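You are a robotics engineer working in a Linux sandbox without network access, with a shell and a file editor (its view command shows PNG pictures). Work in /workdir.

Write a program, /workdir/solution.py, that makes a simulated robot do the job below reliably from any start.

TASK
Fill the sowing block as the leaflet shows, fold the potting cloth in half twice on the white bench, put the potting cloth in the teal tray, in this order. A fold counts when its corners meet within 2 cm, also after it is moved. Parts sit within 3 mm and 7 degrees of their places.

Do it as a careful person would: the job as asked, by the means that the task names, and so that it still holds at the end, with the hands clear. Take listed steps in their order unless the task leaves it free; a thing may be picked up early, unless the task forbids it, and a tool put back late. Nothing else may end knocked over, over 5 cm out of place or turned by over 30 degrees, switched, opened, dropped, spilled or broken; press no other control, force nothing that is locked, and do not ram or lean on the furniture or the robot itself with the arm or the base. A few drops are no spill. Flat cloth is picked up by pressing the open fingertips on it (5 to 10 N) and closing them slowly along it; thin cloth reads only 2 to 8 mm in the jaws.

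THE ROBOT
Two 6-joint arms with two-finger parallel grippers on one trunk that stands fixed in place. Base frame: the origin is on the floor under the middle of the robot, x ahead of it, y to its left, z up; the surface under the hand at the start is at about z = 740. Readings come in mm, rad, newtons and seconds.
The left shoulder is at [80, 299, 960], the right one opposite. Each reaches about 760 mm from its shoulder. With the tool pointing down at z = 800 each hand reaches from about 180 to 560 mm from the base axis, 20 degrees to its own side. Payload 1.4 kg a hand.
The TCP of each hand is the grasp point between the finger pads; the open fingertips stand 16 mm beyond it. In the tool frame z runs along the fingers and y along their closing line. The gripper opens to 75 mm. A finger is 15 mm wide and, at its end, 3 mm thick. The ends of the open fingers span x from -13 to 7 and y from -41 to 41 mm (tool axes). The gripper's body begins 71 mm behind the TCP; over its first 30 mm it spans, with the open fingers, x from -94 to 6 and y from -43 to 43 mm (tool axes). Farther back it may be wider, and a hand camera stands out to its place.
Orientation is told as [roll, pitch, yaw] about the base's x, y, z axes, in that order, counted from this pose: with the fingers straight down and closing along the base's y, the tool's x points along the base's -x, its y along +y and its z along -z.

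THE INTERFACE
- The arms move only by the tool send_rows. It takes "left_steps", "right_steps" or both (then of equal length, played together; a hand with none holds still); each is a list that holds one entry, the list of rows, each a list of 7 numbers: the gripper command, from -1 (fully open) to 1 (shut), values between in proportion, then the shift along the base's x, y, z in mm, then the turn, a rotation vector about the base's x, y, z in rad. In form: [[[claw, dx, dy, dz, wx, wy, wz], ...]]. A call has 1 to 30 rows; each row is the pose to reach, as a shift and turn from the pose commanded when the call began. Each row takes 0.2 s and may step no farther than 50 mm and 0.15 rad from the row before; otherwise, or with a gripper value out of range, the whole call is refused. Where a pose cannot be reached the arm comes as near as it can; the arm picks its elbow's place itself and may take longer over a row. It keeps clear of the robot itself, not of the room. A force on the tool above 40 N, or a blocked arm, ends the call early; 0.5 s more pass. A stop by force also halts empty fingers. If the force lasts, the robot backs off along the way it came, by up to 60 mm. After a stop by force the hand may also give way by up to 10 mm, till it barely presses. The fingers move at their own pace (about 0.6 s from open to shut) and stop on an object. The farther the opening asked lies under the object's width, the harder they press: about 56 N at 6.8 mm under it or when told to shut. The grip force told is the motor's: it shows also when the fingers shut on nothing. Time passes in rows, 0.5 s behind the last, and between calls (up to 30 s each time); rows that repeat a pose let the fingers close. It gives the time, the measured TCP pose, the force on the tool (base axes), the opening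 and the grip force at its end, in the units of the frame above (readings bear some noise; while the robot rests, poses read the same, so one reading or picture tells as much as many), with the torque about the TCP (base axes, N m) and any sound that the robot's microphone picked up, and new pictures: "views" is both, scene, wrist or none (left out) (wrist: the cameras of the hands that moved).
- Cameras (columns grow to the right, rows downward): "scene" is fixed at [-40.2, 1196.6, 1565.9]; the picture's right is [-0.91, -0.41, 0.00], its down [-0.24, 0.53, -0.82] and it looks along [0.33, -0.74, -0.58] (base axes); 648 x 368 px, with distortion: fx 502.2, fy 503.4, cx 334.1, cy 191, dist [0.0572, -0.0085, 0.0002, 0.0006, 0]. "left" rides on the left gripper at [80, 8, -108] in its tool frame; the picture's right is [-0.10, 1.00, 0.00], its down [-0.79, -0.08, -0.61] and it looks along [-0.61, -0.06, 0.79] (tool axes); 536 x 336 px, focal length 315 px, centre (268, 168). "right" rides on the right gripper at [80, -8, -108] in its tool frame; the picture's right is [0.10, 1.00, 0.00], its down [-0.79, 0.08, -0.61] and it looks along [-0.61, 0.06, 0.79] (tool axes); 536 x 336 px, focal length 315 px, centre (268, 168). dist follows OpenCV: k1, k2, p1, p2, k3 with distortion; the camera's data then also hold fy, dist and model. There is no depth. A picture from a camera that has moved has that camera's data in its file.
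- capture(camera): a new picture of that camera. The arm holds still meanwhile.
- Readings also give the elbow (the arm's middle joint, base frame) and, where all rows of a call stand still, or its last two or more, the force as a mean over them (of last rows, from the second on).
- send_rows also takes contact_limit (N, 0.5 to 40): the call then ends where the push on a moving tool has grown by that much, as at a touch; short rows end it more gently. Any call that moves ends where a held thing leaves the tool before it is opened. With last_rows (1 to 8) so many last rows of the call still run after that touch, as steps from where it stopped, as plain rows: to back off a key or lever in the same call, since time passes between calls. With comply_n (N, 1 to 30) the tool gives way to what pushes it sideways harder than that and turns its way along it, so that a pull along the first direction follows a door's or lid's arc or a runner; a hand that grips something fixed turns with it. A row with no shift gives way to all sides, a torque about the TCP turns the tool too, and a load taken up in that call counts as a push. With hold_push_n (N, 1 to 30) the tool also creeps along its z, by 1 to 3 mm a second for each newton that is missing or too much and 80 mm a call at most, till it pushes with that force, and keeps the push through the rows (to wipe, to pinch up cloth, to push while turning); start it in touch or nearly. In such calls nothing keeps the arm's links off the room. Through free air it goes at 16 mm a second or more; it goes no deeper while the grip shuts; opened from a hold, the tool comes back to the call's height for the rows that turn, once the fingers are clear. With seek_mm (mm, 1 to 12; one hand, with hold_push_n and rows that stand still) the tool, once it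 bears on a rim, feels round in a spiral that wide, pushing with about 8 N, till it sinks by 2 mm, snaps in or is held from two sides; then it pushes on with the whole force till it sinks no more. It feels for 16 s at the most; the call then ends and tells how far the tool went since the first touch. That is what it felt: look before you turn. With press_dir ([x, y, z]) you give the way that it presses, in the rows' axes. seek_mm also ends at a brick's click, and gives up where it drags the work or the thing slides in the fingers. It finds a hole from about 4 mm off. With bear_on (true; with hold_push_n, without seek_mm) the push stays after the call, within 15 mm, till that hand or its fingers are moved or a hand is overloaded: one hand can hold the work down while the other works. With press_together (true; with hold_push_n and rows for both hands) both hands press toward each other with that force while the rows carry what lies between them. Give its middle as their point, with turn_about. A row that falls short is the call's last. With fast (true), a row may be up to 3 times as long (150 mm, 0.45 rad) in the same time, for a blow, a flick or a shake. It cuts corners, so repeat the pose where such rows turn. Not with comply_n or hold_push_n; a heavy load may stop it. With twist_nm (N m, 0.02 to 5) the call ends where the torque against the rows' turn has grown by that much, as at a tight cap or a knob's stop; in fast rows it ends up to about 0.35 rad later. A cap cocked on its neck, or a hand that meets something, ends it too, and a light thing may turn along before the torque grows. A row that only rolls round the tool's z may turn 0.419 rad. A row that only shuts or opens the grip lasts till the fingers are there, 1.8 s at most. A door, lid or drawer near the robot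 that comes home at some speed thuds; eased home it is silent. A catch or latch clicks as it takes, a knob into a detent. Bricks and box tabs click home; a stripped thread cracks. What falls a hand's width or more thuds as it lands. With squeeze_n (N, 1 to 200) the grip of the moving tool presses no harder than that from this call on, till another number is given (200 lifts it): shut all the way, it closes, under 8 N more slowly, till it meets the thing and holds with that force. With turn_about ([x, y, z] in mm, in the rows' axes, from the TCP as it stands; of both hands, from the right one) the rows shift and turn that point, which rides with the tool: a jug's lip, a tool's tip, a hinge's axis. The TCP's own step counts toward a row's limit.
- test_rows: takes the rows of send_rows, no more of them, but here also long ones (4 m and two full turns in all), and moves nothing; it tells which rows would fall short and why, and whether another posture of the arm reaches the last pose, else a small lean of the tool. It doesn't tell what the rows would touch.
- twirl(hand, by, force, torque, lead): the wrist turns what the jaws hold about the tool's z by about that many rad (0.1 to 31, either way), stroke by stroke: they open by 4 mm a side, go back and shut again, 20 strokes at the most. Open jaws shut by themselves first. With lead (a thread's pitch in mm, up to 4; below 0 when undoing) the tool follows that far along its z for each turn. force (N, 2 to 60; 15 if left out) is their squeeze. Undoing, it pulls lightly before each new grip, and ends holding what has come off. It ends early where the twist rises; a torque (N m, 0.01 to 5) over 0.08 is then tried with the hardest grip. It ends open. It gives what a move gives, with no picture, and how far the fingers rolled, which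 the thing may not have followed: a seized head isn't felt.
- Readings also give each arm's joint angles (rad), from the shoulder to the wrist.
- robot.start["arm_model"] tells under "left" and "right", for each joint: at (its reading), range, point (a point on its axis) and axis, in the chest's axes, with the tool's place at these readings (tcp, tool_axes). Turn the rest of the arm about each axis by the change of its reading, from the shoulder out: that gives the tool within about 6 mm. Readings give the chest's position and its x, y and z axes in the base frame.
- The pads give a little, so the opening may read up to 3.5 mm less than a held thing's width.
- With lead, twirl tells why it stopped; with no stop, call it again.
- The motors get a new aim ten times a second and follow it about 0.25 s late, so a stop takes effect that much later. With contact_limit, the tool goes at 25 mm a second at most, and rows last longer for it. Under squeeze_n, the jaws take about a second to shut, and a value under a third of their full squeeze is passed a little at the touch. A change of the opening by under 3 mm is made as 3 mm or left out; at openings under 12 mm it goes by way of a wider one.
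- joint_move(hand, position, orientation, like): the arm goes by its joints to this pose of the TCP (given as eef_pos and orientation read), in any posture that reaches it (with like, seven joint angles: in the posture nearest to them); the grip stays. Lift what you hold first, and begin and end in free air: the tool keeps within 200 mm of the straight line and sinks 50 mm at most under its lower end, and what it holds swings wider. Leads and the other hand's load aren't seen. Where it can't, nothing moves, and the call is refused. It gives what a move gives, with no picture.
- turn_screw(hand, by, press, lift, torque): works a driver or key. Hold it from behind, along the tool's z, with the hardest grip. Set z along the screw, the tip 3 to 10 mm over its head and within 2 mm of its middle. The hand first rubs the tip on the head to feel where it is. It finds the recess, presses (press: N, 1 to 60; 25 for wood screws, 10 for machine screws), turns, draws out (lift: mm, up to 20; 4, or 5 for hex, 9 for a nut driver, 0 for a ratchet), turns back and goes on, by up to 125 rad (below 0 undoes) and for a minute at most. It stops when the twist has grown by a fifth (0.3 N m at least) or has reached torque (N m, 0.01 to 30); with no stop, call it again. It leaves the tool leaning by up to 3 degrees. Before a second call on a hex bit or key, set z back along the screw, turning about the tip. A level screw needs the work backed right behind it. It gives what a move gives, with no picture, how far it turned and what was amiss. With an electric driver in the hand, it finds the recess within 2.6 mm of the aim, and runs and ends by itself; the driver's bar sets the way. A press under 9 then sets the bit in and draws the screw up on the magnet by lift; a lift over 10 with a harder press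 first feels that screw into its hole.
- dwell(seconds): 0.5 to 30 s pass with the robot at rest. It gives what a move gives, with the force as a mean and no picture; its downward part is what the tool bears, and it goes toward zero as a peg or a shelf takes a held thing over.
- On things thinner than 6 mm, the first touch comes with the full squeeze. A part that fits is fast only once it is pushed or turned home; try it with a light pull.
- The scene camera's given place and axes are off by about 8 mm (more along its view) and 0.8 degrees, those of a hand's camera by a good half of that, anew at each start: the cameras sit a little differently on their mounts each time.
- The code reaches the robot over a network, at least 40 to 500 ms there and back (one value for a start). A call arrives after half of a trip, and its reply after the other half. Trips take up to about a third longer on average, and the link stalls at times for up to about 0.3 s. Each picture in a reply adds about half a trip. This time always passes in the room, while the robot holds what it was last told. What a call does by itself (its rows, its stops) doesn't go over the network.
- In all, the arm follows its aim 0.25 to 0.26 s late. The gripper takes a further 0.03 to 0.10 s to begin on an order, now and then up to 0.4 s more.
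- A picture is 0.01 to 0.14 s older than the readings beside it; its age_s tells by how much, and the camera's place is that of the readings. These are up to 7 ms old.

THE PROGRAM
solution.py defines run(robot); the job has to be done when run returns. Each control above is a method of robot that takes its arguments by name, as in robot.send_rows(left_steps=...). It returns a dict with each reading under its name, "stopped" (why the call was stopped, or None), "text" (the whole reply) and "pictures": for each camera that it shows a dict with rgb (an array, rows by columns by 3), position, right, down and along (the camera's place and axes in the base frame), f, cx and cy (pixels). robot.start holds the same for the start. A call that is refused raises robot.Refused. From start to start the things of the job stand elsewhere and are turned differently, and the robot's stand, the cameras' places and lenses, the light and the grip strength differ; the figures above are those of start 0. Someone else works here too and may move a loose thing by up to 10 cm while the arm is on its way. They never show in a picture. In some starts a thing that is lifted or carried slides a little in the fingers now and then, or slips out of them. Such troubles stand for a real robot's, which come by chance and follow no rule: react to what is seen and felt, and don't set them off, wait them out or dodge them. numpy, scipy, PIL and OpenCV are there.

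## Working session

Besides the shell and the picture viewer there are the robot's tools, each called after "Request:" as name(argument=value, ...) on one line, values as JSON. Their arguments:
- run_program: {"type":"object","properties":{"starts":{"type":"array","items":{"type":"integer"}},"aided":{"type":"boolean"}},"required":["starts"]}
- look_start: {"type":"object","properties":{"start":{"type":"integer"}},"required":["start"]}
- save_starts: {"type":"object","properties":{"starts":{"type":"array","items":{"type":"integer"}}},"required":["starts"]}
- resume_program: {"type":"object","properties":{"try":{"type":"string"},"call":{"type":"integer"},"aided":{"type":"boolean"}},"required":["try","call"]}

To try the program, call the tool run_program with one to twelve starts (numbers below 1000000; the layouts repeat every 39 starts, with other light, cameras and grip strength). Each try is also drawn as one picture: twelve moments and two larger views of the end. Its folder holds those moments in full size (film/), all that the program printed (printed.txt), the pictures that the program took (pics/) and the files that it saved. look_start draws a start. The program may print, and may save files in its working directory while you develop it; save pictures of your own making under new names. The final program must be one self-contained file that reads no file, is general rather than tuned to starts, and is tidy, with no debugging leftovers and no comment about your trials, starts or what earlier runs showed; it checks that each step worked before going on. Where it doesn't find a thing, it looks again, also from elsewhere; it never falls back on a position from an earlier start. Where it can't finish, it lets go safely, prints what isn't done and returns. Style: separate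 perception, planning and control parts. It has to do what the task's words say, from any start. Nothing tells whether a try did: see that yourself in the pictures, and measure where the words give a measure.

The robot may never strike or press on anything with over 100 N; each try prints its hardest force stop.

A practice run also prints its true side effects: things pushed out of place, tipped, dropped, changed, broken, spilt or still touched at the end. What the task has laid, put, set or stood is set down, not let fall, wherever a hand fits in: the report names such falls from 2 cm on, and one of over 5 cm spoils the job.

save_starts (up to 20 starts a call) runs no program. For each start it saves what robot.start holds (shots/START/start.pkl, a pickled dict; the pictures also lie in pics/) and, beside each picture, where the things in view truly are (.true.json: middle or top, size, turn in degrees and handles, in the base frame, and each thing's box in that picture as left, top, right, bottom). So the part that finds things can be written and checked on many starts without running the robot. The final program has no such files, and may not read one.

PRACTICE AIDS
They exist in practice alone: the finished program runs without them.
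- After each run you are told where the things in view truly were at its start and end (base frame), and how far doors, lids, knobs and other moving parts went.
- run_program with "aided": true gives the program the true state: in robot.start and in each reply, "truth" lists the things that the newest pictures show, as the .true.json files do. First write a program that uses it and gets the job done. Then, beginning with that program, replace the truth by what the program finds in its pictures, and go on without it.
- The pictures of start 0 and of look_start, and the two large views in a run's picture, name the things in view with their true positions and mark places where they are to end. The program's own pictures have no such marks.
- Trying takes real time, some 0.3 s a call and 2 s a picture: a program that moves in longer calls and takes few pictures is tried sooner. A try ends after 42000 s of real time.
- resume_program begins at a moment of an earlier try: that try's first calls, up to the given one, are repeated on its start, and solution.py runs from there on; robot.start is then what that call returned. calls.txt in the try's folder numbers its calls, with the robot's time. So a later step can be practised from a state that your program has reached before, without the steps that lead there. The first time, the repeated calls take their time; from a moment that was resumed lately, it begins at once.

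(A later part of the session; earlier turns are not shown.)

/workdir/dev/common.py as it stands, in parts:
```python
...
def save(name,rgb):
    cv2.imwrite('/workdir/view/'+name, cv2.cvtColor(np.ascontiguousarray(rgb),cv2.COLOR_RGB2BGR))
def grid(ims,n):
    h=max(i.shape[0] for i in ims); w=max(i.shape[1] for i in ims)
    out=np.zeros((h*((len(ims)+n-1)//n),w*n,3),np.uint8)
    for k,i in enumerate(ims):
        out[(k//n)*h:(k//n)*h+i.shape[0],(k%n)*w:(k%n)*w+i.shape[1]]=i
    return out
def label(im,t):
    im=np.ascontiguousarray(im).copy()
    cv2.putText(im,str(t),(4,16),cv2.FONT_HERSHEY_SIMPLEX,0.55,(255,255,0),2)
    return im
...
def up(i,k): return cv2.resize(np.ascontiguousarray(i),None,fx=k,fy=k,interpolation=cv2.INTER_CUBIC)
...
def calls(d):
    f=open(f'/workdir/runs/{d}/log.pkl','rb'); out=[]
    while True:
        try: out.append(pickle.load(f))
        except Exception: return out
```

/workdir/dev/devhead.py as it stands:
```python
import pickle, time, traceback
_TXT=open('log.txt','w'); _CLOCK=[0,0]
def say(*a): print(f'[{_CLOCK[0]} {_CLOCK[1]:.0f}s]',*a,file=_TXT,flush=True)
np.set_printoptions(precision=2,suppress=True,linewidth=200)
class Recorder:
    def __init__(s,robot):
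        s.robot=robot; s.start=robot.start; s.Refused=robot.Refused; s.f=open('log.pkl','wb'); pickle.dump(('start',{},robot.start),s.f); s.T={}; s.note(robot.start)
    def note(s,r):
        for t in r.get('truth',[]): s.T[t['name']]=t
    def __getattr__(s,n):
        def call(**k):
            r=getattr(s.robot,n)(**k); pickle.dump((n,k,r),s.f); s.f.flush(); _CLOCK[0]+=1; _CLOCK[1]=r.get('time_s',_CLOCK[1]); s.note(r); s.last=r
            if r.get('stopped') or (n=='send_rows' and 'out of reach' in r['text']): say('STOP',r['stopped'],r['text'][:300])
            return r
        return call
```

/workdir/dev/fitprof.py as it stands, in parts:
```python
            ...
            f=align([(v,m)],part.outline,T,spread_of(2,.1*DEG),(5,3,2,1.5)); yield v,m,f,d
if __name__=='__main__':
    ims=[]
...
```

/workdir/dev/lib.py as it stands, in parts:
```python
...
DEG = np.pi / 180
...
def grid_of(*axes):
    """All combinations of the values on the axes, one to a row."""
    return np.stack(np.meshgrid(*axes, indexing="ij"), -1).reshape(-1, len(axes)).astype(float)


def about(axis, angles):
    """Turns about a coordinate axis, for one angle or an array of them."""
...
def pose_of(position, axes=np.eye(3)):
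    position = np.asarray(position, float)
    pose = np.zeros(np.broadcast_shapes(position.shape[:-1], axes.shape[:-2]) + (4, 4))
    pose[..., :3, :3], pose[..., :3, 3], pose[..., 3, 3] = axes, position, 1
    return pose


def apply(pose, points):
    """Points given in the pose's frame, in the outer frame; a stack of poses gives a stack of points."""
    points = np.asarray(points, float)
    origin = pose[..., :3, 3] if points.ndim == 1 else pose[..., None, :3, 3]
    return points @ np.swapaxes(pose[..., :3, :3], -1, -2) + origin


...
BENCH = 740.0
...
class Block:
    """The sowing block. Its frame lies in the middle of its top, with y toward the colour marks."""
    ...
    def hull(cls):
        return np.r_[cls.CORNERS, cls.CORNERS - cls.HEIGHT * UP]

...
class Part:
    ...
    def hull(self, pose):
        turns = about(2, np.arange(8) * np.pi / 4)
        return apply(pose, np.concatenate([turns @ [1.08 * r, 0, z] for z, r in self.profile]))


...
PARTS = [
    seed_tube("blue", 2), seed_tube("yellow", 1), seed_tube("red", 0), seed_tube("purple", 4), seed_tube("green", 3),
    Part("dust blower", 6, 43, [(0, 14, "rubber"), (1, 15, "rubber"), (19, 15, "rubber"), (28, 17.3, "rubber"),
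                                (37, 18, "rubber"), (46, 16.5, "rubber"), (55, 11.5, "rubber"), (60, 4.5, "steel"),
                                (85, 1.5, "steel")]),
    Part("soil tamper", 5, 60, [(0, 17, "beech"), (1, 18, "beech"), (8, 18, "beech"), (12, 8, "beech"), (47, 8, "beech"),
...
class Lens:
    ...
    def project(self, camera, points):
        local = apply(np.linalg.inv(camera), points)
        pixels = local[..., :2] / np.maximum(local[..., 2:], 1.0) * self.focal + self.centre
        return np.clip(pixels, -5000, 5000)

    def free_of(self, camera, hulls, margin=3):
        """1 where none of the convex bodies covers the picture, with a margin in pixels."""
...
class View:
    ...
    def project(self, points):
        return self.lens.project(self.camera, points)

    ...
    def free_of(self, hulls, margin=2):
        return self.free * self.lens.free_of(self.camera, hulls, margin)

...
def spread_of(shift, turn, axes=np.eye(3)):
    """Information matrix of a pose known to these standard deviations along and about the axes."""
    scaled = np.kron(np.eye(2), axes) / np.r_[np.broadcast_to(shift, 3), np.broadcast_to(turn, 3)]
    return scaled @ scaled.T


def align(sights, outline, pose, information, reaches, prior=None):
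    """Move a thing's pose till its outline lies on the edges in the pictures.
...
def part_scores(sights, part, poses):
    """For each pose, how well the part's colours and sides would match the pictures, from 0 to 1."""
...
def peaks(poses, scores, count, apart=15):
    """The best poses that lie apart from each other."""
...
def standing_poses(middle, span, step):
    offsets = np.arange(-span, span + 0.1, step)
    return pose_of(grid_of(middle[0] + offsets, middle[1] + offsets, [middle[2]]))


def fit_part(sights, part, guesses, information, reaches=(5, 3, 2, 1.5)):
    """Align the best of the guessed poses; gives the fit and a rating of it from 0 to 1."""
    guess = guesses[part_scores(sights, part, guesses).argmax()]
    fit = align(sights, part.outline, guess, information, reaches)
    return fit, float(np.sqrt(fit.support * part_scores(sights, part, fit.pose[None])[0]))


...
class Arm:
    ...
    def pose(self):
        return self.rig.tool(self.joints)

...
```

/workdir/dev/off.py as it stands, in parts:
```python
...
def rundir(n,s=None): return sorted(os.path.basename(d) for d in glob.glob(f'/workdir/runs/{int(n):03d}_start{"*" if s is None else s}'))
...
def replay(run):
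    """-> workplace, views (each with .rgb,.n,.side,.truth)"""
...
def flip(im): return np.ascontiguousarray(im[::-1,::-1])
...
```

Request:
run_program(starts=[7,12,16,23,30,36], aided=true)

```text
start 7: the program ran to its end; ended at 120 s after 65 calls; force stops 0; side effects: none; picture: runs/018_start7/film.png
truly, at the start (base frame, mm): sowing block middle [617.0, 266.0, 754.0], turned -76.0 degrees; red seed tube middle [300.0, 316.0, 769.0], turned 81.0 degrees; yellow seed tube middle [475.0, 267.0, 769.0], turned 94.0 degrees; blue seed tube middle [442.0, 224.0, 769.0], turned -95.0 degrees; green seed tube middle [427.0, 299.0, 769.0], turned 68.0 degrees; purple seed tube middle [488.0, 97.0, 769.0], turned -180.0 degrees; soil tamper middle [314.0, 243.0, 775.0], turned -94.0 degrees; dust blower middle [444.0, 363.0, 782.0], turned 163.0 degrees; leaf brush middle [475.0, 55.0, 782.0], turned 112.0 degrees; dropper bottle middle [448.0, 424.0, 780.0], turned 45.0 degrees; seedling dibber middle [393.0, 209.0, 784.0], turned -109.0 degrees; potting cloth middle [532.0, -113.0, 741.0], its own corners [[361.0, 59.0, 742.0], [352.0, -264.0, 741.0], [695.0, -278.0, 741.0], [701.0, 45.0, 741.0]], 100% lying open; white bench top [598.0, -100.0, 740.0], turned -90.0 degrees; black point tile middle [301.0, 806.0, 766.0], turned -90.0 degrees
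truly, at the end (base frame, mm): sowing block middle [617.0, 266.0, 754.0], turned -76.0 degrees; red seed tube middle [300.0, 316.0, 769.0], turned 81.0 degrees; yellow seed tube middle [475.0, 267.0, 769.0], turned 94.0 degrees; blue seed tube middle [442.0, 224.0, 769.0], turned -95.0 degrees; green seed tube middle [427.0, 299.0, 769.0], turned 68.0 degrees; purple seed tube middle [488.0, 97.0, 769.0], turned -180.0 degrees; soil tamper middle [314.0, 243.0, 775.0], turned -94.0 degrees; dust blower middle [444.0, 363.0, 782.0], turned 163.0 degrees; leaf brush middle [475.0, 55.0, 782.0], turned 112.0 degrees; dropper bottle middle [448.0, 424.0, 780.0], turned 45.0 degrees; potting cloth middle [532.0, -113.0, 741.0], its own corners [[361.0, 59.0, 742.0], [352.0, -264.0, 741.0], [695.0, -278.0, 741.0], [701.0, 45.0, 741.0]], 100% lying open; white bench top [598.0, -100.0, 740.0], turned -90.0 degrees; teal tray top [419.0, -475.0, 744.0], turned -95.0 degrees; teal tray middle [419.0, -475.0, 752.0], turned -95.0 degrees; sowing leaflet middle [825.0, 170.0, 873.0], turned -92.0 degrees

start 12: the program ran to its end; ended at 96 s after 63 calls; force stops 0; side effects: none; picture: runs/018_start12/film.png
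truly, at the start (base frame, mm): sowing block middle [676.0, 299.0, 754.0], turned -73.0 degrees; red seed tube middle [481.0, 439.0, 769.0], turned 110.0 degrees; yellow seed tube middle [379.0, 232.0, 769.0], turned 161.0 degrees; blue seed tube middle [474.0, 162.0, 769.0], turned 109.0 degrees; green seed tube middle [332.0, 110.0, 769.0], turned 102.0 degrees; purple seed tube middle [336.0, 291.0, 769.0], turned 71.0 degrees; soil tamper middle [529.0, 166.0, 775.0], turned 84.0 degrees; dust blower middle [478.0, 251.0, 782.0], turned -126.0 degrees; leaf brush middle [537.0, 346.0, 781.0], turned -121.0 degrees; dropper bottle middle [431.0, 111.0, 780.0], turned -172.0 degrees; seedling dibber middle [367.0, 346.0, 784.0], turned 129.0 degrees; potting cloth middle [532.0, -103.0, 741.0], its own corners [[341.0, 47.0, 742.0], [373.0, -275.0, 741.0], [714.0, -247.0, 741.0], [682.0, 75.0, 741.0]], 100% lying open; white bench top [648.0, -50.0, 740.0], turned -90.0 degrees; teal tray top [624.0, -404.0, 744.0], turned -89.0 degrees
truly, at the end (base frame, mm): sowing block middle [676.0, 299.0, 754.0], turned -73.0 degrees; red seed tube middle [481.0, 439.0, 769.0], turned 110.0 degrees; yellow seed tube middle [379.0, 232.0, 769.0], turned 161.0 degrees; blue seed tube middle [474.0, 162.0, 769.0], turned 109.0 degrees; green seed tube middle [332.0, 110.0, 769.0], turned 102.0 degrees; purple seed tube middle [336.0, 291.0, 769.0], turned 71.0 degrees; soil tamper middle [529.0, 166.0, 775.0], turned 84.0 degrees; dust blower middle [478.0, 251.0, 782.0], turned -126.0 degrees; leaf brush middle [537.0, 346.0, 781.0], turned -121.0 degrees; dropper bottle middle [431.0, 111.0, 780.0], turned -172.0 degrees; seedling dibber middle [367.0, 346.0, 784.0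], turned 129.0 degrees; potting cloth middle [532.0, -103.0, 741.0], its own corners [[341.0, 47.0, 742.0], [373.0, -275.0, 741.0], [714.0, -247.0, 741.0], [682.0, 75.0, 741.0]], 100% lying open; white bench top [648.0, -50.0, 740.0], turned -90.0 degrees; teal tray top [624.0, -404.0, 744.0], turned -89.0 degrees; sowing leaflet middle [882.0, 267.0, 873.0], turned -90.0 degrees; teal tray middle [624.0, -404.0, 752.0], turned -89.0 degrees

start 16: the program ran to its end; ended at 105 s after 63 calls; force stops 0; side effects: none; picture: runs/018_start16/film.png
truly, at the start (base frame, mm): sowing block middle [499.0, 247.0, 754.0], turned -96.0 degrees; red seed tube middle [197.0, 170.0, 769.0], turned -68.0 degrees; yellow seed tube middle [308.0, 392.0, 769.0], turned 50.0 degrees; blue seed tube middle [356.0, 390.0, 769.0], turned -172.0 degrees; green seed tube middle [210.0, 452.0, 769.0], turned -107.0 degrees; purple seed tube middle [184.0, 294.0, 769.0], turned -54.0 degrees; soil tamper middle [307.0, 143.0, 775.0], turned 129.0 degrees; dust blower middle [359.0, 301.0, 782.0], turned -43.0 degrees; leaf brush middle [221.0, 356.0, 781.0], turned 102.0 degrees; dropper bottle middle [277.0, 293.0, 780.0], turned -9.0 degrees; seedling dibber middle [312.0, 219.0, 784.0], turned -116.0 degrees; potting cloth middle [379.0, -95.0, 741.0], its own corners [[187.0, 54.0, 742.0], [221.0, -268.0, 741.0], [562.0, -238.0, 741.0], [528.0, 84.0, 741.0]], 100% lying open; white bench top [498.0, -50.0, 740.0], turned -90.0 degrees; teal tray top [497.0, -458.0, 744.0], turned -101.0 degrees
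truly, at the end (base frame, mm): sowing block middle [499.0, 247.0, 754.0], turned -96.0 degrees; yellow seed tube middle [308.0, 392.0, 769.0], turned 50.0 degrees; blue seed tube middle [356.0, 390.0, 769.0], turned -172.0 degrees; green seed tube middle [210.0, 452.0, 769.0], turned -107.0 degrees; purple seed tube middle [184.0, 294.0, 769.0], turned -54.0 degrees; soil tamper middle [307.0, 143.0, 775.0], turned 129.0 degrees; dust blower middle [359.0, 301.0, 782.0], turned -43.0 degrees; leaf brush middle [221.0, 356.0, 781.0], turned 102.0 degrees; dropper bottle middle [277.0, 293.0, 780.0], turned -9.0 degrees; seedling dibber middle [312.0, 219.0, 784.0], turned -116.0 degrees; potting cloth middle [379.0, -95.0, 741.0], its own corners [[187.0, 54.0, 742.0], [221.0, -268.0, 741.0], [562.0, -238.0, 741.0], [528.0, 84.0, 741.0]], 100% lying open; teal tray top [497.0, -458.0, 744.0], turned -101.0 degrees; sowing leaflet middle [720.0, 210.0, 873.0], turned -87.0 degrees; teal tray middle [497.0, -458.0, 752.0], turned -101.0 degrees

start 23: the program ran to its end; ended at 104 s after 65 calls; force stops 0; side effects: none; picture: runs/018_start23/film.png
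truly, at the start (base frame, mm): sowing block middle [634.0, 317.0, 754.0], turned -136.0 degrees; red seed tube middle [496.0, 102.0, 769.0], turned 103.0 degrees; yellow seed tube middle [463.0, 477.0, 769.0], turned 175.0 degrees; blue seed tube middle [445.0, 114.0, 769.0], turned -31.0 degrees; green seed tube middle [361.0, 245.0, 769.0], turned -168.0 degrees; purple seed tube middle [336.0, 317.0, 769.0], turned -143.0 degrees; soil tamper middle [465.0, 384.0, 775.0], turned 179.0 degrees; dust blower middle [400.0, 183.0, 782.0], turned -84.0 degrees; leaf brush middle [358.0, 111.0, 781.0], turned 102.0 degrees; dropper bottle middle [421.0, 236.0, 780.0], turned -96.0 degrees; seedling dibber middle [405.0, 337.0, 784.0], turned 12.0 degrees; potting cloth middle [574.0, -100.0, 741.0], its own corners [[385.0, 53.0, 742.0], [412.0, -269.0, 741.0], [754.0, -246.0, 741.0], [727.0, 76.0, 741.0]], 100% lying open; white bench top [648.0, -50.0, 740.0], turned -90.0 degrees; teal tray top [640.0, -447.0, 744.0], turned -96.0 degrees
truly, at the end (base frame, mm): sowing block middle [634.0, 317.0, 754.0], turned -136.0 degrees; red seed tube middle [496.0, 102.0, 769.0], turned 103.0 degrees; yellow seed tube middle [463.0, 477.0, 769.0], turned 175.0 degrees; blue seed tube middle [445.0, 114.0, 769.0], turned -31.0 degrees; green seed tube middle [361.0, 245.0, 769.0], turned -168.0 degrees; purple seed tube middle [336.0, 317.0, 769.0], turned -143.0 degrees; soil tamper middle [465.0, 384.0, 775.0], turned 179.0 degrees; dust blower middle [400.0, 183.0, 782.0], turned -84.0 degrees; leaf brush middle [358.0, 111.0, 781.0], turned 102.0 degrees; dropper bottle middle [421.0, 236.0, 780.0], turned -96.0 degrees; seedling dibber middle [405.0, 337.0,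 784.0], turned 12.0 degrees; potting cloth middle [574.0, -100.0, 741.0], its own corners [[385.0, 53.0, 742.0], [412.0, -269.0, 741.0], [754.0, -246.0, 741.0], [727.0, 76.0, 741.0]], 100% lying open; white bench top [648.0, -50.0, 740.0], turned -90.0 degrees; teal tray top [640.0, -447.0, 744.0], turned -96.0 degrees; teal tray middle [640.0, -447.0, 752.0], turned -96.0 degrees

start 30: the program ran to its end; ended at 111 s after 63 calls; force stops 0; side effects: none; picture: runs/018_start30/film.png
truly, at the start (base frame, mm): sowing block middle [552.0, 238.0, 754.0], turned -86.0 degrees; red seed tube middle [283.0, 139.0, 769.0], turned -175.0 degrees; yellow seed tube middle [307.0, 356.0, 769.0], turned -33.0 degrees; blue seed tube middle [349.0, 302.0, 769.0], turned -23.0 degrees; green seed tube middle [221.0, 277.0, 769.0], turned -140.0 degrees; purple seed tube middle [436.0, 447.0, 769.0], turned 103.0 degrees; soil tamper middle [375.0, 125.0, 775.0], turned -121.0 degrees; dust blower middle [440.0, 375.0, 782.0], turned -112.0 degrees; leaf brush middle [372.0, 508.0, 781.0], turned -68.0 degrees; dropper bottle middle [287.0, 218.0, 780.0], turned -93.0 degrees; seedling dibber middle [404.0, 199.0, 784.0], turned 92.0 degrees; potting cloth middle [474.0, -86.0, 741.0], its own corners [[271.0, 48.0, 742.0], [330.0, -271.0, 741.0], [667.0, -215.0, 741.0], [609.0, 104.0, 741.0]], 100% lying open; white bench top [548.0, -50.0, 740.0], turned -90.0 degrees; teal tray top [526.0, -365.0, 744.0], turned -91.0 degrees
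truly, at the end (base frame, mm): sowing block middle [552.0, 238.0, 754.0], turned -86.0 degrees; red seed tube middle [283.0, 139.0, 769.0], turned -175.0 degrees; yellow seed tube middle [307.0, 356.0, 769.0], turned -33.0 degrees; blue seed tube middle [349.0, 302.0, 769.0], turned -23.0 degrees; green seed tube middle [221.0, 277.0, 769.0], turned -140.0 degrees; purple seed tube middle [436.0, 447.0, 769.0], turned 103.0 degrees; soil tamper middle [375.0, 125.0, 775.0], turned -121.0 degrees; dust blower middle [440.0, 375.0, 782.0], turned -112.0 degrees; leaf brush middle [372.0, 508.0, 781.0], turned -68.0 degrees; dropper bottle middle [287.0, 218.0, 780.0], turned -93.0 degrees; seedling dibber middle [404.0, 199.0, 784.0], turned 92.0 degrees; potting cloth middle [474.0, -86.0, 741.0], its own corners [[271.0, 48.0, 742.0], [330.0, -271.0, 741.0], [667.0, -215.0, 741.0], [609.0, 104.0, 741.0]], 100% lying open; white bench top [548.0, -50.0, 740.0], turned -90.0 degrees; teal tray top [526.0, -365.0, 744.0], turned -91.0 degrees; sowing leaflet middle [782.0, 161.0, 873.0], turned -90.0 degrees; teal tray middle [526.0, -365.0, 752.0], turned -91.0 degrees

start 36: the program ran to its end; ended at 133 s after 63 calls; force stops 0; side effects: none; picture: runs/018_start36/film.png
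truly, at the start (base frame, mm): sowing block middle [524.0, 271.0, 754.0], turned -84.0 degrees; red seed tube middle [383.0, 399.0, 769.0], turned -159.0 degrees; yellow seed tube middle [320.0, 288.0, 769.0], turned 5.0 degrees; blue seed tube middle [409.0, 105.0, 769.0], turned -79.0 degrees; purple seed tube middle [233.0, 201.0, 769.0], turned 11.0 degrees; soil tamper middle [316.0, 351.0, 775.0], turned -52.0 degrees; dust blower middle [383.0, 463.0, 782.0], turned -12.0 degrees; leaf brush middle [327.0, 168.0, 781.0], turned 36.0 degrees; dropper bottle middle [381.0, 204.0, 780.0], turned 161.0 degrees; seedling dibber middle [255.0, 285.0, 784.0], turned -66.0 degrees; potting cloth middle [371.0, -94.0, 741.0], its own corners [[182.0, 59.0, 742.0], [209.0, -263.0, 741.0], [551.0, -241.0, 741.0], [524.0, 82.0, 741.0]], 100% lying open; white bench top [498.0, -50.0, 740.0], turned -90.0 degrees; teal tray top [344.0, -428.0, 744.0], turned -83.0 degrees
truly, at the end (base frame, mm): sowing block middle [524.0, 271.0, 754.0], turned -84.0 degrees; red seed tube middle [383.0, 399.0, 769.0], turned -159.0 degrees; yellow seed tube middle [320.0, 288.0, 769.0], turned 5.0 degrees; blue seed tube middle [409.0, 105.0, 769.0], turned -79.0 degrees; green seed tube middle [193.0, 143.0, 769.0], turned 104.0 degrees; purple seed tube middle [233.0, 201.0, 769.0], turned 11.0 degrees; soil tamper middle [316.0, 351.0, 775.0], turned -52.0 degrees; dust blower middle [383.0, 463.0, 782.0], turned -12.0 degrees; leaf brush middle [327.0, 168.0, 781.0], turned 36.0 degrees; dropper bottle middle [381.0, 204.0, 780.0], turned 161.0 degrees; seedling dibber middle [255.0, 285.0, 784.0], turned -66.0 degrees; potting cloth middle [371.0, -94.0, 741.0], its own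 corners [[182.0, 59.0, 742.0], [209.0, -263.0, 741.0], [551.0, -241.0, 741.0], [524.0, 82.0, 741.0]], 100% lying open; teal tray top [344.0, -428.0, 744.0], turned -83.0 degrees; teal tray middle [344.0, -428.0, 752.0], turned -83.0 degrees; folded yellow t-shirt middle [458.0, 927.0, 771.0], turned -89.0 degrees; folded yellow t-shirt middle [450.0, 930.0, 750.0], turned -91.0 degrees
```

```bash
cd /workdir; for d in runs/018*; do echo $d; grep -E "STOP" $d/log.txt | cut -c1-300; tail -n 4 $d/log.txt | cut -c1-260; done
```

```text
runs/018_start12
[47 71s] block 0.88 557 misses [1.2 1.1 1.  2.1 2.7 1.5 1.6 1.5 2.1 1.7 2.1 1.2 1.  2.1 1. ]
[63 96s] [ 0.7  -0.27  0.65  1.57 -0.11  0.16  0.62  1.21  1.26  0.15  0.29  1.18 -0.19  0.91  0.04 -1.09 -0.07 -0.38  0.14]
[63 96s] [-0.7   0.27  0.15  0.87 -0.09 -0.04 -2.12 -0.24  0.11  0.06  0.21 -0.3   0.46  0.63  0.15 -1.02  0.32  0.45 -0.02]
[63 96s] block [673.28 314.83 768.  ] -71.74344993408643 {'name': 'sowing block', 'centre': [676.0, 299.0, 754.0], 'size': [256.0, 116.0, 28.0], 'yaw': -73.0, 'tilt': 0, 'foot_top_z': [740.0, 768.0]} 77.97110557556152
runs/018_start16
[47 78s] block 0.97 555 misses [2.4 2.  2.4 0.8 1.6 0.5 1.8 2.1 6.5 2.2 1.8 2.6 1.7 1.  2.2]
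[63 104s] [-0.77  0.11 -0.4  -1.46 -0.25 -0.5  -0.02 -0.96  0.83  0.32 -0.13  0.98 -0.84  0.55  0.1  -1.33 -0.17 -0.75  0.09]
[63 104s] [ 0.77 -0.11 -0.23 -0.95  0.46  0.47  3.75  0.78  1.72 -0.25  0.19  0.91 -0.42  0.69 -0.06  0.09  0.31  0.62  0.2 ]
[63 104s] block [497.7  239.31 768.  ] -97.94781559582846 {'name': 'sowing block', 'centre': [499.0, 247.0, 754.0], 'size': [256.0, 116.0, 28.0], 'yaw': -96.0, 'tilt': 0, 'foot_top_z': [740.0, 768.0]} 80.44982481002808
runs/018_start23
[49 77s] block 0.84 555 misses [1.3 1.7 0.9 1.4 1.1 0.5 1.5 1.  0.8 2.3 1.6 1.7 1.4 1.  0.8]
[65 104s] [ 0.01 -0.1   0.28 -0.06 -0.41  0.09  0.83 -1.52 -1.29  0.38  0.24  0.94  0.38  0.52  0.28 -1.48 -0.39 -0.42 -0.21]
[65 104s] [-0.01  0.1  -0.01  0.01 -0.06  0.7   0.2  -0.66 -1.24 -0.13  0.12  0.04  0.44  1.46 -0.25 -0.84 -0.22  0.47 -0.1 ]
[65 104s] block [628.62 319.8  768.  ] -135.83074991560434 {'name': 'sowing block', 'centre': [634.0, 317.0, 754.0], 'size': [256.0, 116.0, 28.0], 'yaw': -136.0, 'tilt': 0, 'foot_top_z': [740.0, 768.0]} 80.88620901107788
runs/018_start30
[47 82s] block 0.87 593 misses [2.6 0.7 2.5 0.8 2.3 1.7 3.7 3.  2.1 2.7 2.2 1.4 3.2 2.7 3.1]
[63 111s] [ 0.19 -0.29  0.36  0.54 -0.91  0.15  1.29  0.03  0.32  0.62  0.87  0.98 -0.18  0.64  0.1  -1.25 -0.22 -0.77  0.02]
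[63 111s] [-0.19  0.29 -0.25  0.01  0.21  0.53  1.38 -0.15  0.13 -0.04 -0.29  0.33  0.03  0.76 -0.25 -0.57  0.13  0.25  0.07]
[63 111s] block [542.05 242.57 768.  ] -85.70810750269868 {'name': 'sowing block', 'centre': [552.0, 238.0, 754.0], 'size': [256.0, 116.0, 28.0], 'yaw': -86.0, 'tilt': 0, 'foot_top_z': [740.0, 768.0]} 84.15824484825134
runs/018_start36
[47 98s] block 0.88 619 misses [2.5 2.5 1.4 0.9 2.1 1.6 1.4 1.2 1.4 1.5 1.3 0.4 1.5 1.3 1.1]
[63 132s] [-0.24  0.53  0.14 -0.02 -0.57 -0.08 -1.81  1.42 -0.63  0.38  0.14  1.32 -0.45  0.31  0.27 -1.37 -0.34 -0.8  -0.14]
[63 132s] [ 0.24 -0.53  0.25 -0.87  0.14  0.31  0.43 -0.2   1.71  0.06 -0.06  0.39 -0.15  0.11 -0.23 -0.44  0.59  0.44  0.24]
[63 132s] block [531.3  266.11 768.  ] -84.81915038777235 {'name': 'sowing block', 'centre': [524.0, 271.0, 754.0], 'size': [256.0, 116.0, 28.0], 'yaw': -84.0, 'tilt': 0, 'foot_top_z': [740.0, 768.0]} 93.15671634674072
runs/018_start7
[49 89s] block 0.88 606 misses [1.1 1.3 0.7 1.2 1.3 1.3 1.  1.1 2.3 2.  2.1 2.1 1.2 1.4 1.4]
[65 119s] [ 0.17 -0.67  0.2  -0.08 -0.44  0.17  1.01 -2.21 -0.12  0.28  0.12  0.81 -0.06  0.48  0.17 -0.35  0.06  0.04 -0.05]
[65 119s] [-0.17  0.67 -0.08  0.61  0.49  0.34  0.14  1.28 -0.51 -0.29  0.08  0.44  0.23  0.75  0.14 -0.93 -0.08  0.4  -0.09]
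[65 119s] block [611.89 270.93 768.  ] -75.64229181476752 {'name': 'sowing block', 'centre': [617.0, 266.0, 754.0], 'size': [256.0, 116.0, 28.0], 'yaw': -76.0, 'tilt': 0, 'foot_top_z': [740.0, 768.0]} 85.4630765914917
```

```bash
cd /workdir
cat > dev/t11.py <<'E'
from off import *
import time
def world(W):
    b=W.T['sowing block']; return W.block@np.linalg.inv(pose_of([*b['centre'][:2],768],about(2,b['yaw']*DEG)))
if __name__=='__main__':
  for run in rundir(18)[int(sys.argv[1])::2]:
    W,V=replay(run); G=world(W); V=[v for v in V if v.side=='left']
    sights=[(v,v.free_of([apply(W.block,Block.hull())])) for v in V]
    poses=pose_of(grid_of(np.arange(160,800,5),np.arange(0,680,5),[BENCH])); t0=time.time()
    print(run,len(V))
    for p in PARTS:
        T=apply(G,[*W.T[p.name]['centre'][:2],740]); sc=part_scores(sights,p,poses); out=[]
        for g in peaks(poses,sc,3):
            f,r=fit_part(sights,p,standing_poses(g[:3,3],3,1.5),spread_of([5,5,.5],.1*DEG))
            out.append(f"{np.linalg.norm(f.pose[:2,3]-T[:2]):5.1f} {part_scores(sights,p,f.pose[None])[0]:.2f} {f.support:.2f} |")
        print(f'  {p.name[:10]:10}',*out)
    print(time.time()-t0)
E
cd dev && (OMP_NUM_THREADS=1 python3 t11.py 0 > /tmp/a0 2>&1 & OMP_NUM_THREADS=1 python3 t11.py 1 > /tmp/a1 2>&1; wait; cat /tmp/a0 /tmp/a1)
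```

```text
018_start12 13
  blue seed    1.5 0.73 0.51 |  17.0 0.39 0.17 |   4.4 0.60 0.28 |
  yellow see   1.6 0.67 0.50 |  10.9 0.46 0.19 |   9.0 0.35 0.18 |
  red seed t   0.8 0.74 0.60 |  11.2 0.36 0.19 |  12.7 0.32 0.13 |
  purple see   1.2 0.71 0.55 |   6.3 0.52 0.25 |  12.0 0.42 0.21 |
  green seed   2.6 0.79 0.57 |   6.9 0.67 0.36 |   0.3 0.73 0.46 |
  dust blowe   0.5 0.66 0.66 |   7.4 0.45 0.13 |  12.3 0.42 0.15 |
  soil tampe   3.4 0.79 0.55 |   5.5 0.67 0.27 |   7.4 0.71 0.27 |
  seedling d   1.4 0.79 0.69 | 168.4 0.43 0.47 |  11.8 0.48 0.16 |
  dropper bo   2.5 0.70 0.59 | 388.5 0.65 0.32 |   2.7 0.67 0.42 |
  leaf brush   0.9 0.69 0.57 | 180.8 0.38 0.21 | 170.9 0.36 0.26 |
10.199892282485962
018_start23 13
  blue seed    1.6 0.61 0.56 |   8.6 0.46 0.27 |  10.6 0.39 0.27 |
  yellow see   0.9 0.69 0.56 |   5.6 0.61 0.39 |  22.4 0.31 0.19 |
  red seed t   1.4 0.76 0.61 |   8.1 0.53 0.30 |   2.6 0.76 0.47 |
  purple see   0.1 0.76 0.65 |  11.8 0.46 0.17 |   9.6 0.42 0.22 |
  green seed   0.6 0.74 0.63 |   9.3 0.46 0.18 |   9.5 0.37 0.19 |
  dust blowe   0.7 0.66 0.56 |  12.2 0.45 0.20 |  28.5 0.35 0.14 |
  soil tampe   1.1 0.77 0.68 |  10.7 0.56 0.17 |   8.6 0.57 0.23 |
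  seedling d   0.6 0.76 0.60 |  11.4 0.48 0.25 | 231.4 0.40 0.50 |
  dropper bo   0.6 0.76 0.57 |   8.2 0.63 0.28 | 385.9 0.58 0.29 |
  leaf brush   1.6 0.65 0.60 |  17.2 0.42 0.23 | 294.2 0.39 0.21 |
10.126073837280273
018_start36 13
  blue seed    2.1 0.74 0.70 |  13.6 0.49 0.29 |  17.1 0.43 0.20 |
  yellow see   1.1 0.65 0.55 |   7.4 0.50 0.28 |  11.0 0.41 0.22 |
  red seed t   0.5 0.64 0.59 |   6.8 0.47 0.29 |  10.1 0.47 0.25 |
  purple see   2.1 0.58 0.54 |   1.1 0.54 0.36 |  18.7 0.45 0.15 |
  green seed   1.5 0.56 0.61 |  32.7 0.40 0.20 |  13.9 0.38 0.31 |
  dust blowe   0.5 0.63 0.52 |   8.5 0.47 0.19 |   7.7 0.53 0.31 |
  soil tampe   0.6 0.73 0.59 |   8.3 0.66 0.28 | 229.7 0.45 0.20 |
  seedling d   1.4 0.72 0.57 | 139.1 0.46 0.53 |   6.7 0.59 0.37 |
  dropper bo 274.4 0.66 0.29 | 265.5 0.66 0.25 |  30.6 0.60 0.19 |
  leaf brush   2.2 0.64 0.74 |  10.4 0.56 0.35 |   0.5 0.60 0.54 |
10.99653148651123
018_start16 13
  blue seed    1.2 0.70 0.60 |  12.0 0.39 0.14 |   8.7 0.40 0.22 |
  yellow see   1.3 0.65 0.47 |  15.8 0.33 0.16 |  14.1 0.31 0.22 |
  red seed t   2.2 0.44 0.56 |  16.3 0.29 0.28 |  26.8 0.25 0.34 |
  purple see   3.1 0.48 0.50 |  11.4 0.32 0.26 |  16.5 0.32 0.23 |
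  green seed   2.0 0.60 0.62 |  17.9 0.40 0.33 |  15.8 0.37 0.20 |
  dust blowe   1.9 0.73 0.70 |  10.7 0.55 0.22 |   9.8 0.44 0.19 |
  soil tampe   1.5 0.68 0.57 |   8.7 0.60 0.36 |   1.0 0.67 0.52 |
  seedling d   0.9 0.68 0.65 |   4.7 0.60 0.44 | 165.7 0.42 0.20 |
  dropper bo   1.5 0.73 0.53 | 394.1 0.62 0.32 | 401.1 0.62 0.30 |
  leaf brush   2.1 0.65 0.59 | 227.8 0.40 0.26 |  18.8 0.41 0.21 |
10.177576065063477
018_start30 13
  blue seed    1.1 0.70 0.61 |  11.5 0.50 0.19 |   8.3 0.48 0.20 |
  yellow see   1.3 0.70 0.51 |  12.1 0.45 0.20 |  12.7 0.34 0.21 |
  red seed t   1.7 0.65 0.55 |  10.0 0.38 0.21 |  10.0 0.48 0.29 |
  purple see   2.6 0.67 0.57 |   7.7 0.49 0.34 |  10.4 0.36 0.29 |
  green seed   2.1 0.71 0.48 |   6.6 0.61 0.33 |  11.4 0.43 0.25 |
  dust blowe   2.1 0.66 0.51 |   9.2 0.54 0.26 |  13.2 0.39 0.14 |
  soil tampe   2.1 0.71 0.64 |   8.5 0.57 0.34 |  12.6 0.47 0.19 |
  seedling d   0.8 0.64 0.55 | 310.9 0.47 0.43 | 310.8 0.47 0.44 |
  dropper bo   1.4 0.63 0.54 | 467.7 0.59 0.21 |   8.5 0.59 0.33 |
  leaf brush   2.3 0.64 0.54 | 381.7 0.41 0.26 |   4.5 0.51 0.42 |
10.135629177093506
018_start7 13
  blue seed    0.9 0.60 0.72 |  10.3 0.53 0.15 |  12.1 0.26 0.20 |
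  yellow see   0.6 0.54 0.62 |  12.7 0.35 0.17 |  12.3 0.26 0.13 |
  red seed t   2.1 0.80 0.72 |  12.2 0.52 0.22 |  13.9 0.41 0.19 |
  purple see   0.8 0.60 0.73 |  20.8 0.29 0.18 |   4.9 0.48 0.28 |
  green seed   0.6 0.60 0.73 |   8.6 0.40 0.24 |  14.4 0.25 0.11 |
  dust blowe   0.6 0.73 0.84 |   7.1 0.52 0.26 | 228.1 0.35 0.26 |
  soil tampe   1.4 0.79 0.78 |  16.7 0.55 0.19 |   7.1 0.57 0.21 |
  seedling d   0.8 0.70 0.70 | 161.3 0.29 0.32 |   9.1 0.43 0.21 |
  dropper bo   0.4 0.68 0.68 | 420.7 0.60 0.32 | 429.8 0.58 0.30 |
  leaf brush   0.8 0.55 0.42 |  18.8 0.43 0.18 |   3.6 0.52 0.33 |
11.125067710876465
```

```bash
cd /workdir/dev && cat > t12.py <<'E'
from off import *
from t11 import world
W,V=replay('018_start36'); G=world(W); V=[v for v in V if v.side=='left']; p=PARTS[8]
T=apply(G,[*W.T[p.name]['centre'][:2],740]); ims=[]
for v in V:
    u=v.project(T+[0,0,35]); 
    if not(0<u[0]<536 and 0<u[1]<336): continue
    s=(v,v.free_of([apply(W.block,Block.hull())])); f=align([s],p.outline,pose_of(T),spread_of([3,3,.5],.1*DEG),(5,3,2,1.5))
    im=cv2.getRectSubPix(v.rgb,(120,120),(float(u[0]),float(u[1])))
    ims.append(label(flip(up(im,2)),f'{part_scores([s],p,f.pose[None])[0]:.2f} {f.support:.2f} {f.count} {np.linalg.norm(v.camera[:3,3]-T):.0f}'))
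save('a.png',grid(ims,4))
E
python3 t12.py
```

```text
(no output)
```

View /workdir/view/a.png

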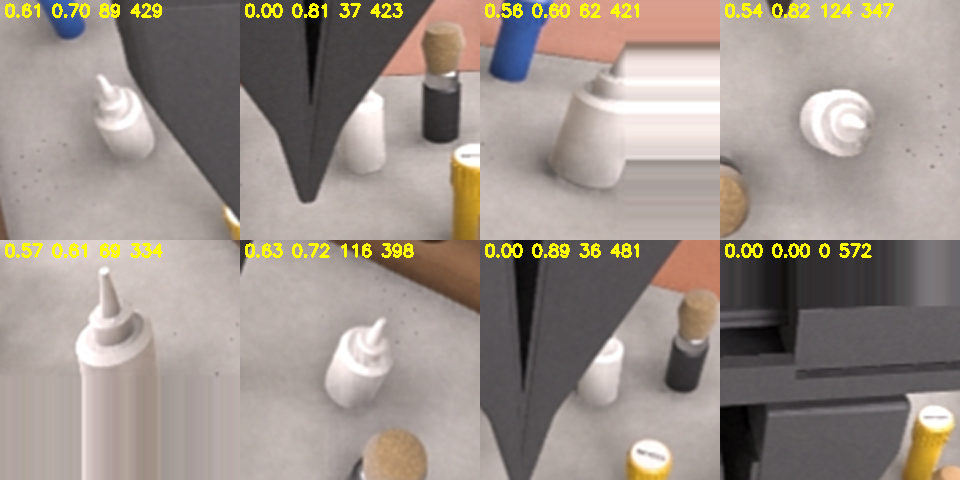

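```bash
cd /workdir/dev && python3 - <<'E'
from common import *
L=calls('017_start0'); seen=set()
for n,k,r in L:
    if n=='test_rows':
        key=tuple(r.keys())
        if key not in seen: seen.add(key); print({a:(b if a!='truth' else 0) for a,b in r.items()})
L=calls('018_start7')
for n,k,r in L[1:3]: print(n,r['text'][:1500])
E
```

```text
Traceback (most recent call last):
  File "<stdin>", line 2, in <module>
  File "/workdir/dev/common.py", line 26, in calls
    f=open(f'/workdir/runs/{d}/log.pkl','rb'); out=[]
FileNotFoundError: [Errno 2] No such file or directory: '/workdir/runs/017_start0/log.pkl'
```

```bash
cd /workdir/dev && cat x3.py; head -c 1500 ../runs/017_start0/printed.txt; python3 - <<'E'
from common import *
L=calls('018_start7')
for n,k,r in L[1:2]: print(n,r['text'][:1200])
E
```

```text
def run(robot):
    B=Body(robot); A=B.left
    B.travel(B.right,B.right.kinematics.inverse(tool_pose([270,-520,980],-.5,.1)))
    B.travel(A,A.kinematics.inverse(tool_pose([330,330,950],0,0)))
    o=A.kinematics.forward(A.command); first=True
    for y in (348,200):
      for yaw,tilt in ((0,0),(0,-10),(45,0),(-45,0),(90,0),(-90,0),(70,-10),(-70,-10),(90,20),(-90,20)):
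        xs=np.arange(290,139,-6); T=tool_pose(np.c_[xs,0*xs+y,0*xs+783],yaw*DEG,tilt*DEG)
        r=robot.test_rows(left_steps=[[[-0.1,*map(float,twist_between(o,t))] for t in T]])
        if first: say({k:v for k,v in r.items() if k not in('truth','pictures')}); first=False
        q=A.kinematics.inverse(T); ok=reachable(A.kinematics,q)
        say(y,yaw,tilt,'mine',xs[ok].min() if ok.any() else None,r['text'][:230].replace('\n',' '))
send_rows time_s: 4.0
left_eef_pos: [238.1, 493.3, 1000.2]
left_orientation: [0.012, 0.002, 0.0]
left_contact_force: [-0.6, 0.4, 0.4]
left_moment: [-0.03, -0.02, 0.04]
left_finger_gap: 75.1
left_gripper_force: 0.0
left_joint angles: [-0.71, 0.082, 0.0, 1.66, 1.393, 1.581, -0.709]
left_elbow: [90.9, 326.9, 1223.1]
right_eef_pos: [270.1, -520.4, 980.7]
right_orientation: [0.002, -0.101, -0.503]
right_contact_force: [-0.6, 0.0, -0.2]
right_moment: [0.0, -0.02, 0.02]
right_finger_gap: 75.1
right_gripper_force: 0.2
right_joint angles: [-0.785, 0.194, 0.0, 1.595, 1.255, 1.541, -0.283]
right_elbow: [110.0, -349.9, 1219.0]
right joints allow a turn about the tool's z of: [2.443, -1.745]
chest position: [0.0, -0.2, 960.0]
chest axes: [[1.0, -0.0001, 0.0], [0.0001, 1.0, 0.0], [0.0, 0.0, 1.0]]
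```

```bash
cd /workdir && head -n 3 runs/017_start0/log.txt | cut -c1-900; sed -n 7p runs/017_start0/log.txt | cut -c1-400
```

```text
[0 0s] {'stopped': None, 'text': "left hand would fall short: row 19, 20, 21, 22, 23, 24, 25, 26 (row 19: the arm would meet the robot's body; short by 4.0 mm and 0.0 rad; no clear posture reaches the last pose from here)", 'left hand would fall short': "row 19, 20, 21, 22, 23, 24, 25, 26 (row 19: the arm would meet the robot's body; short by 4.0 mm and 0.0 rad; no clear posture reaches the last pose from here)"}
[0 0s] 348 0 0 mine 140 left hand would fall short: row 19, 20, 21, 22, 23, 24, 25, 26 (row 19: the arm would meet the robot's body; short by 4.0 mm and 0.0 rad; no clear posture reaches the last pose from here)
[0 0s] 348 0 -10 mine 140 left hand would fall short: row 22, 23, 24, 25, 26 (row 22: the arm would meet the robot's body; short by 5.0 mm and 0.0 rad; no clear posture reaches the last pose from here)
[0 0s] 348 -90 0 mine 176 left hand would fall short: row 12, 13, 14, 15, 16, 17, 18, 19, 20, 21, 22, 23, 24, 25, 26 (row 12: the arm would meet the robot's body; short by 4.0 mm and 0.0 rad; no clear posture reaches the last pose from here)
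```

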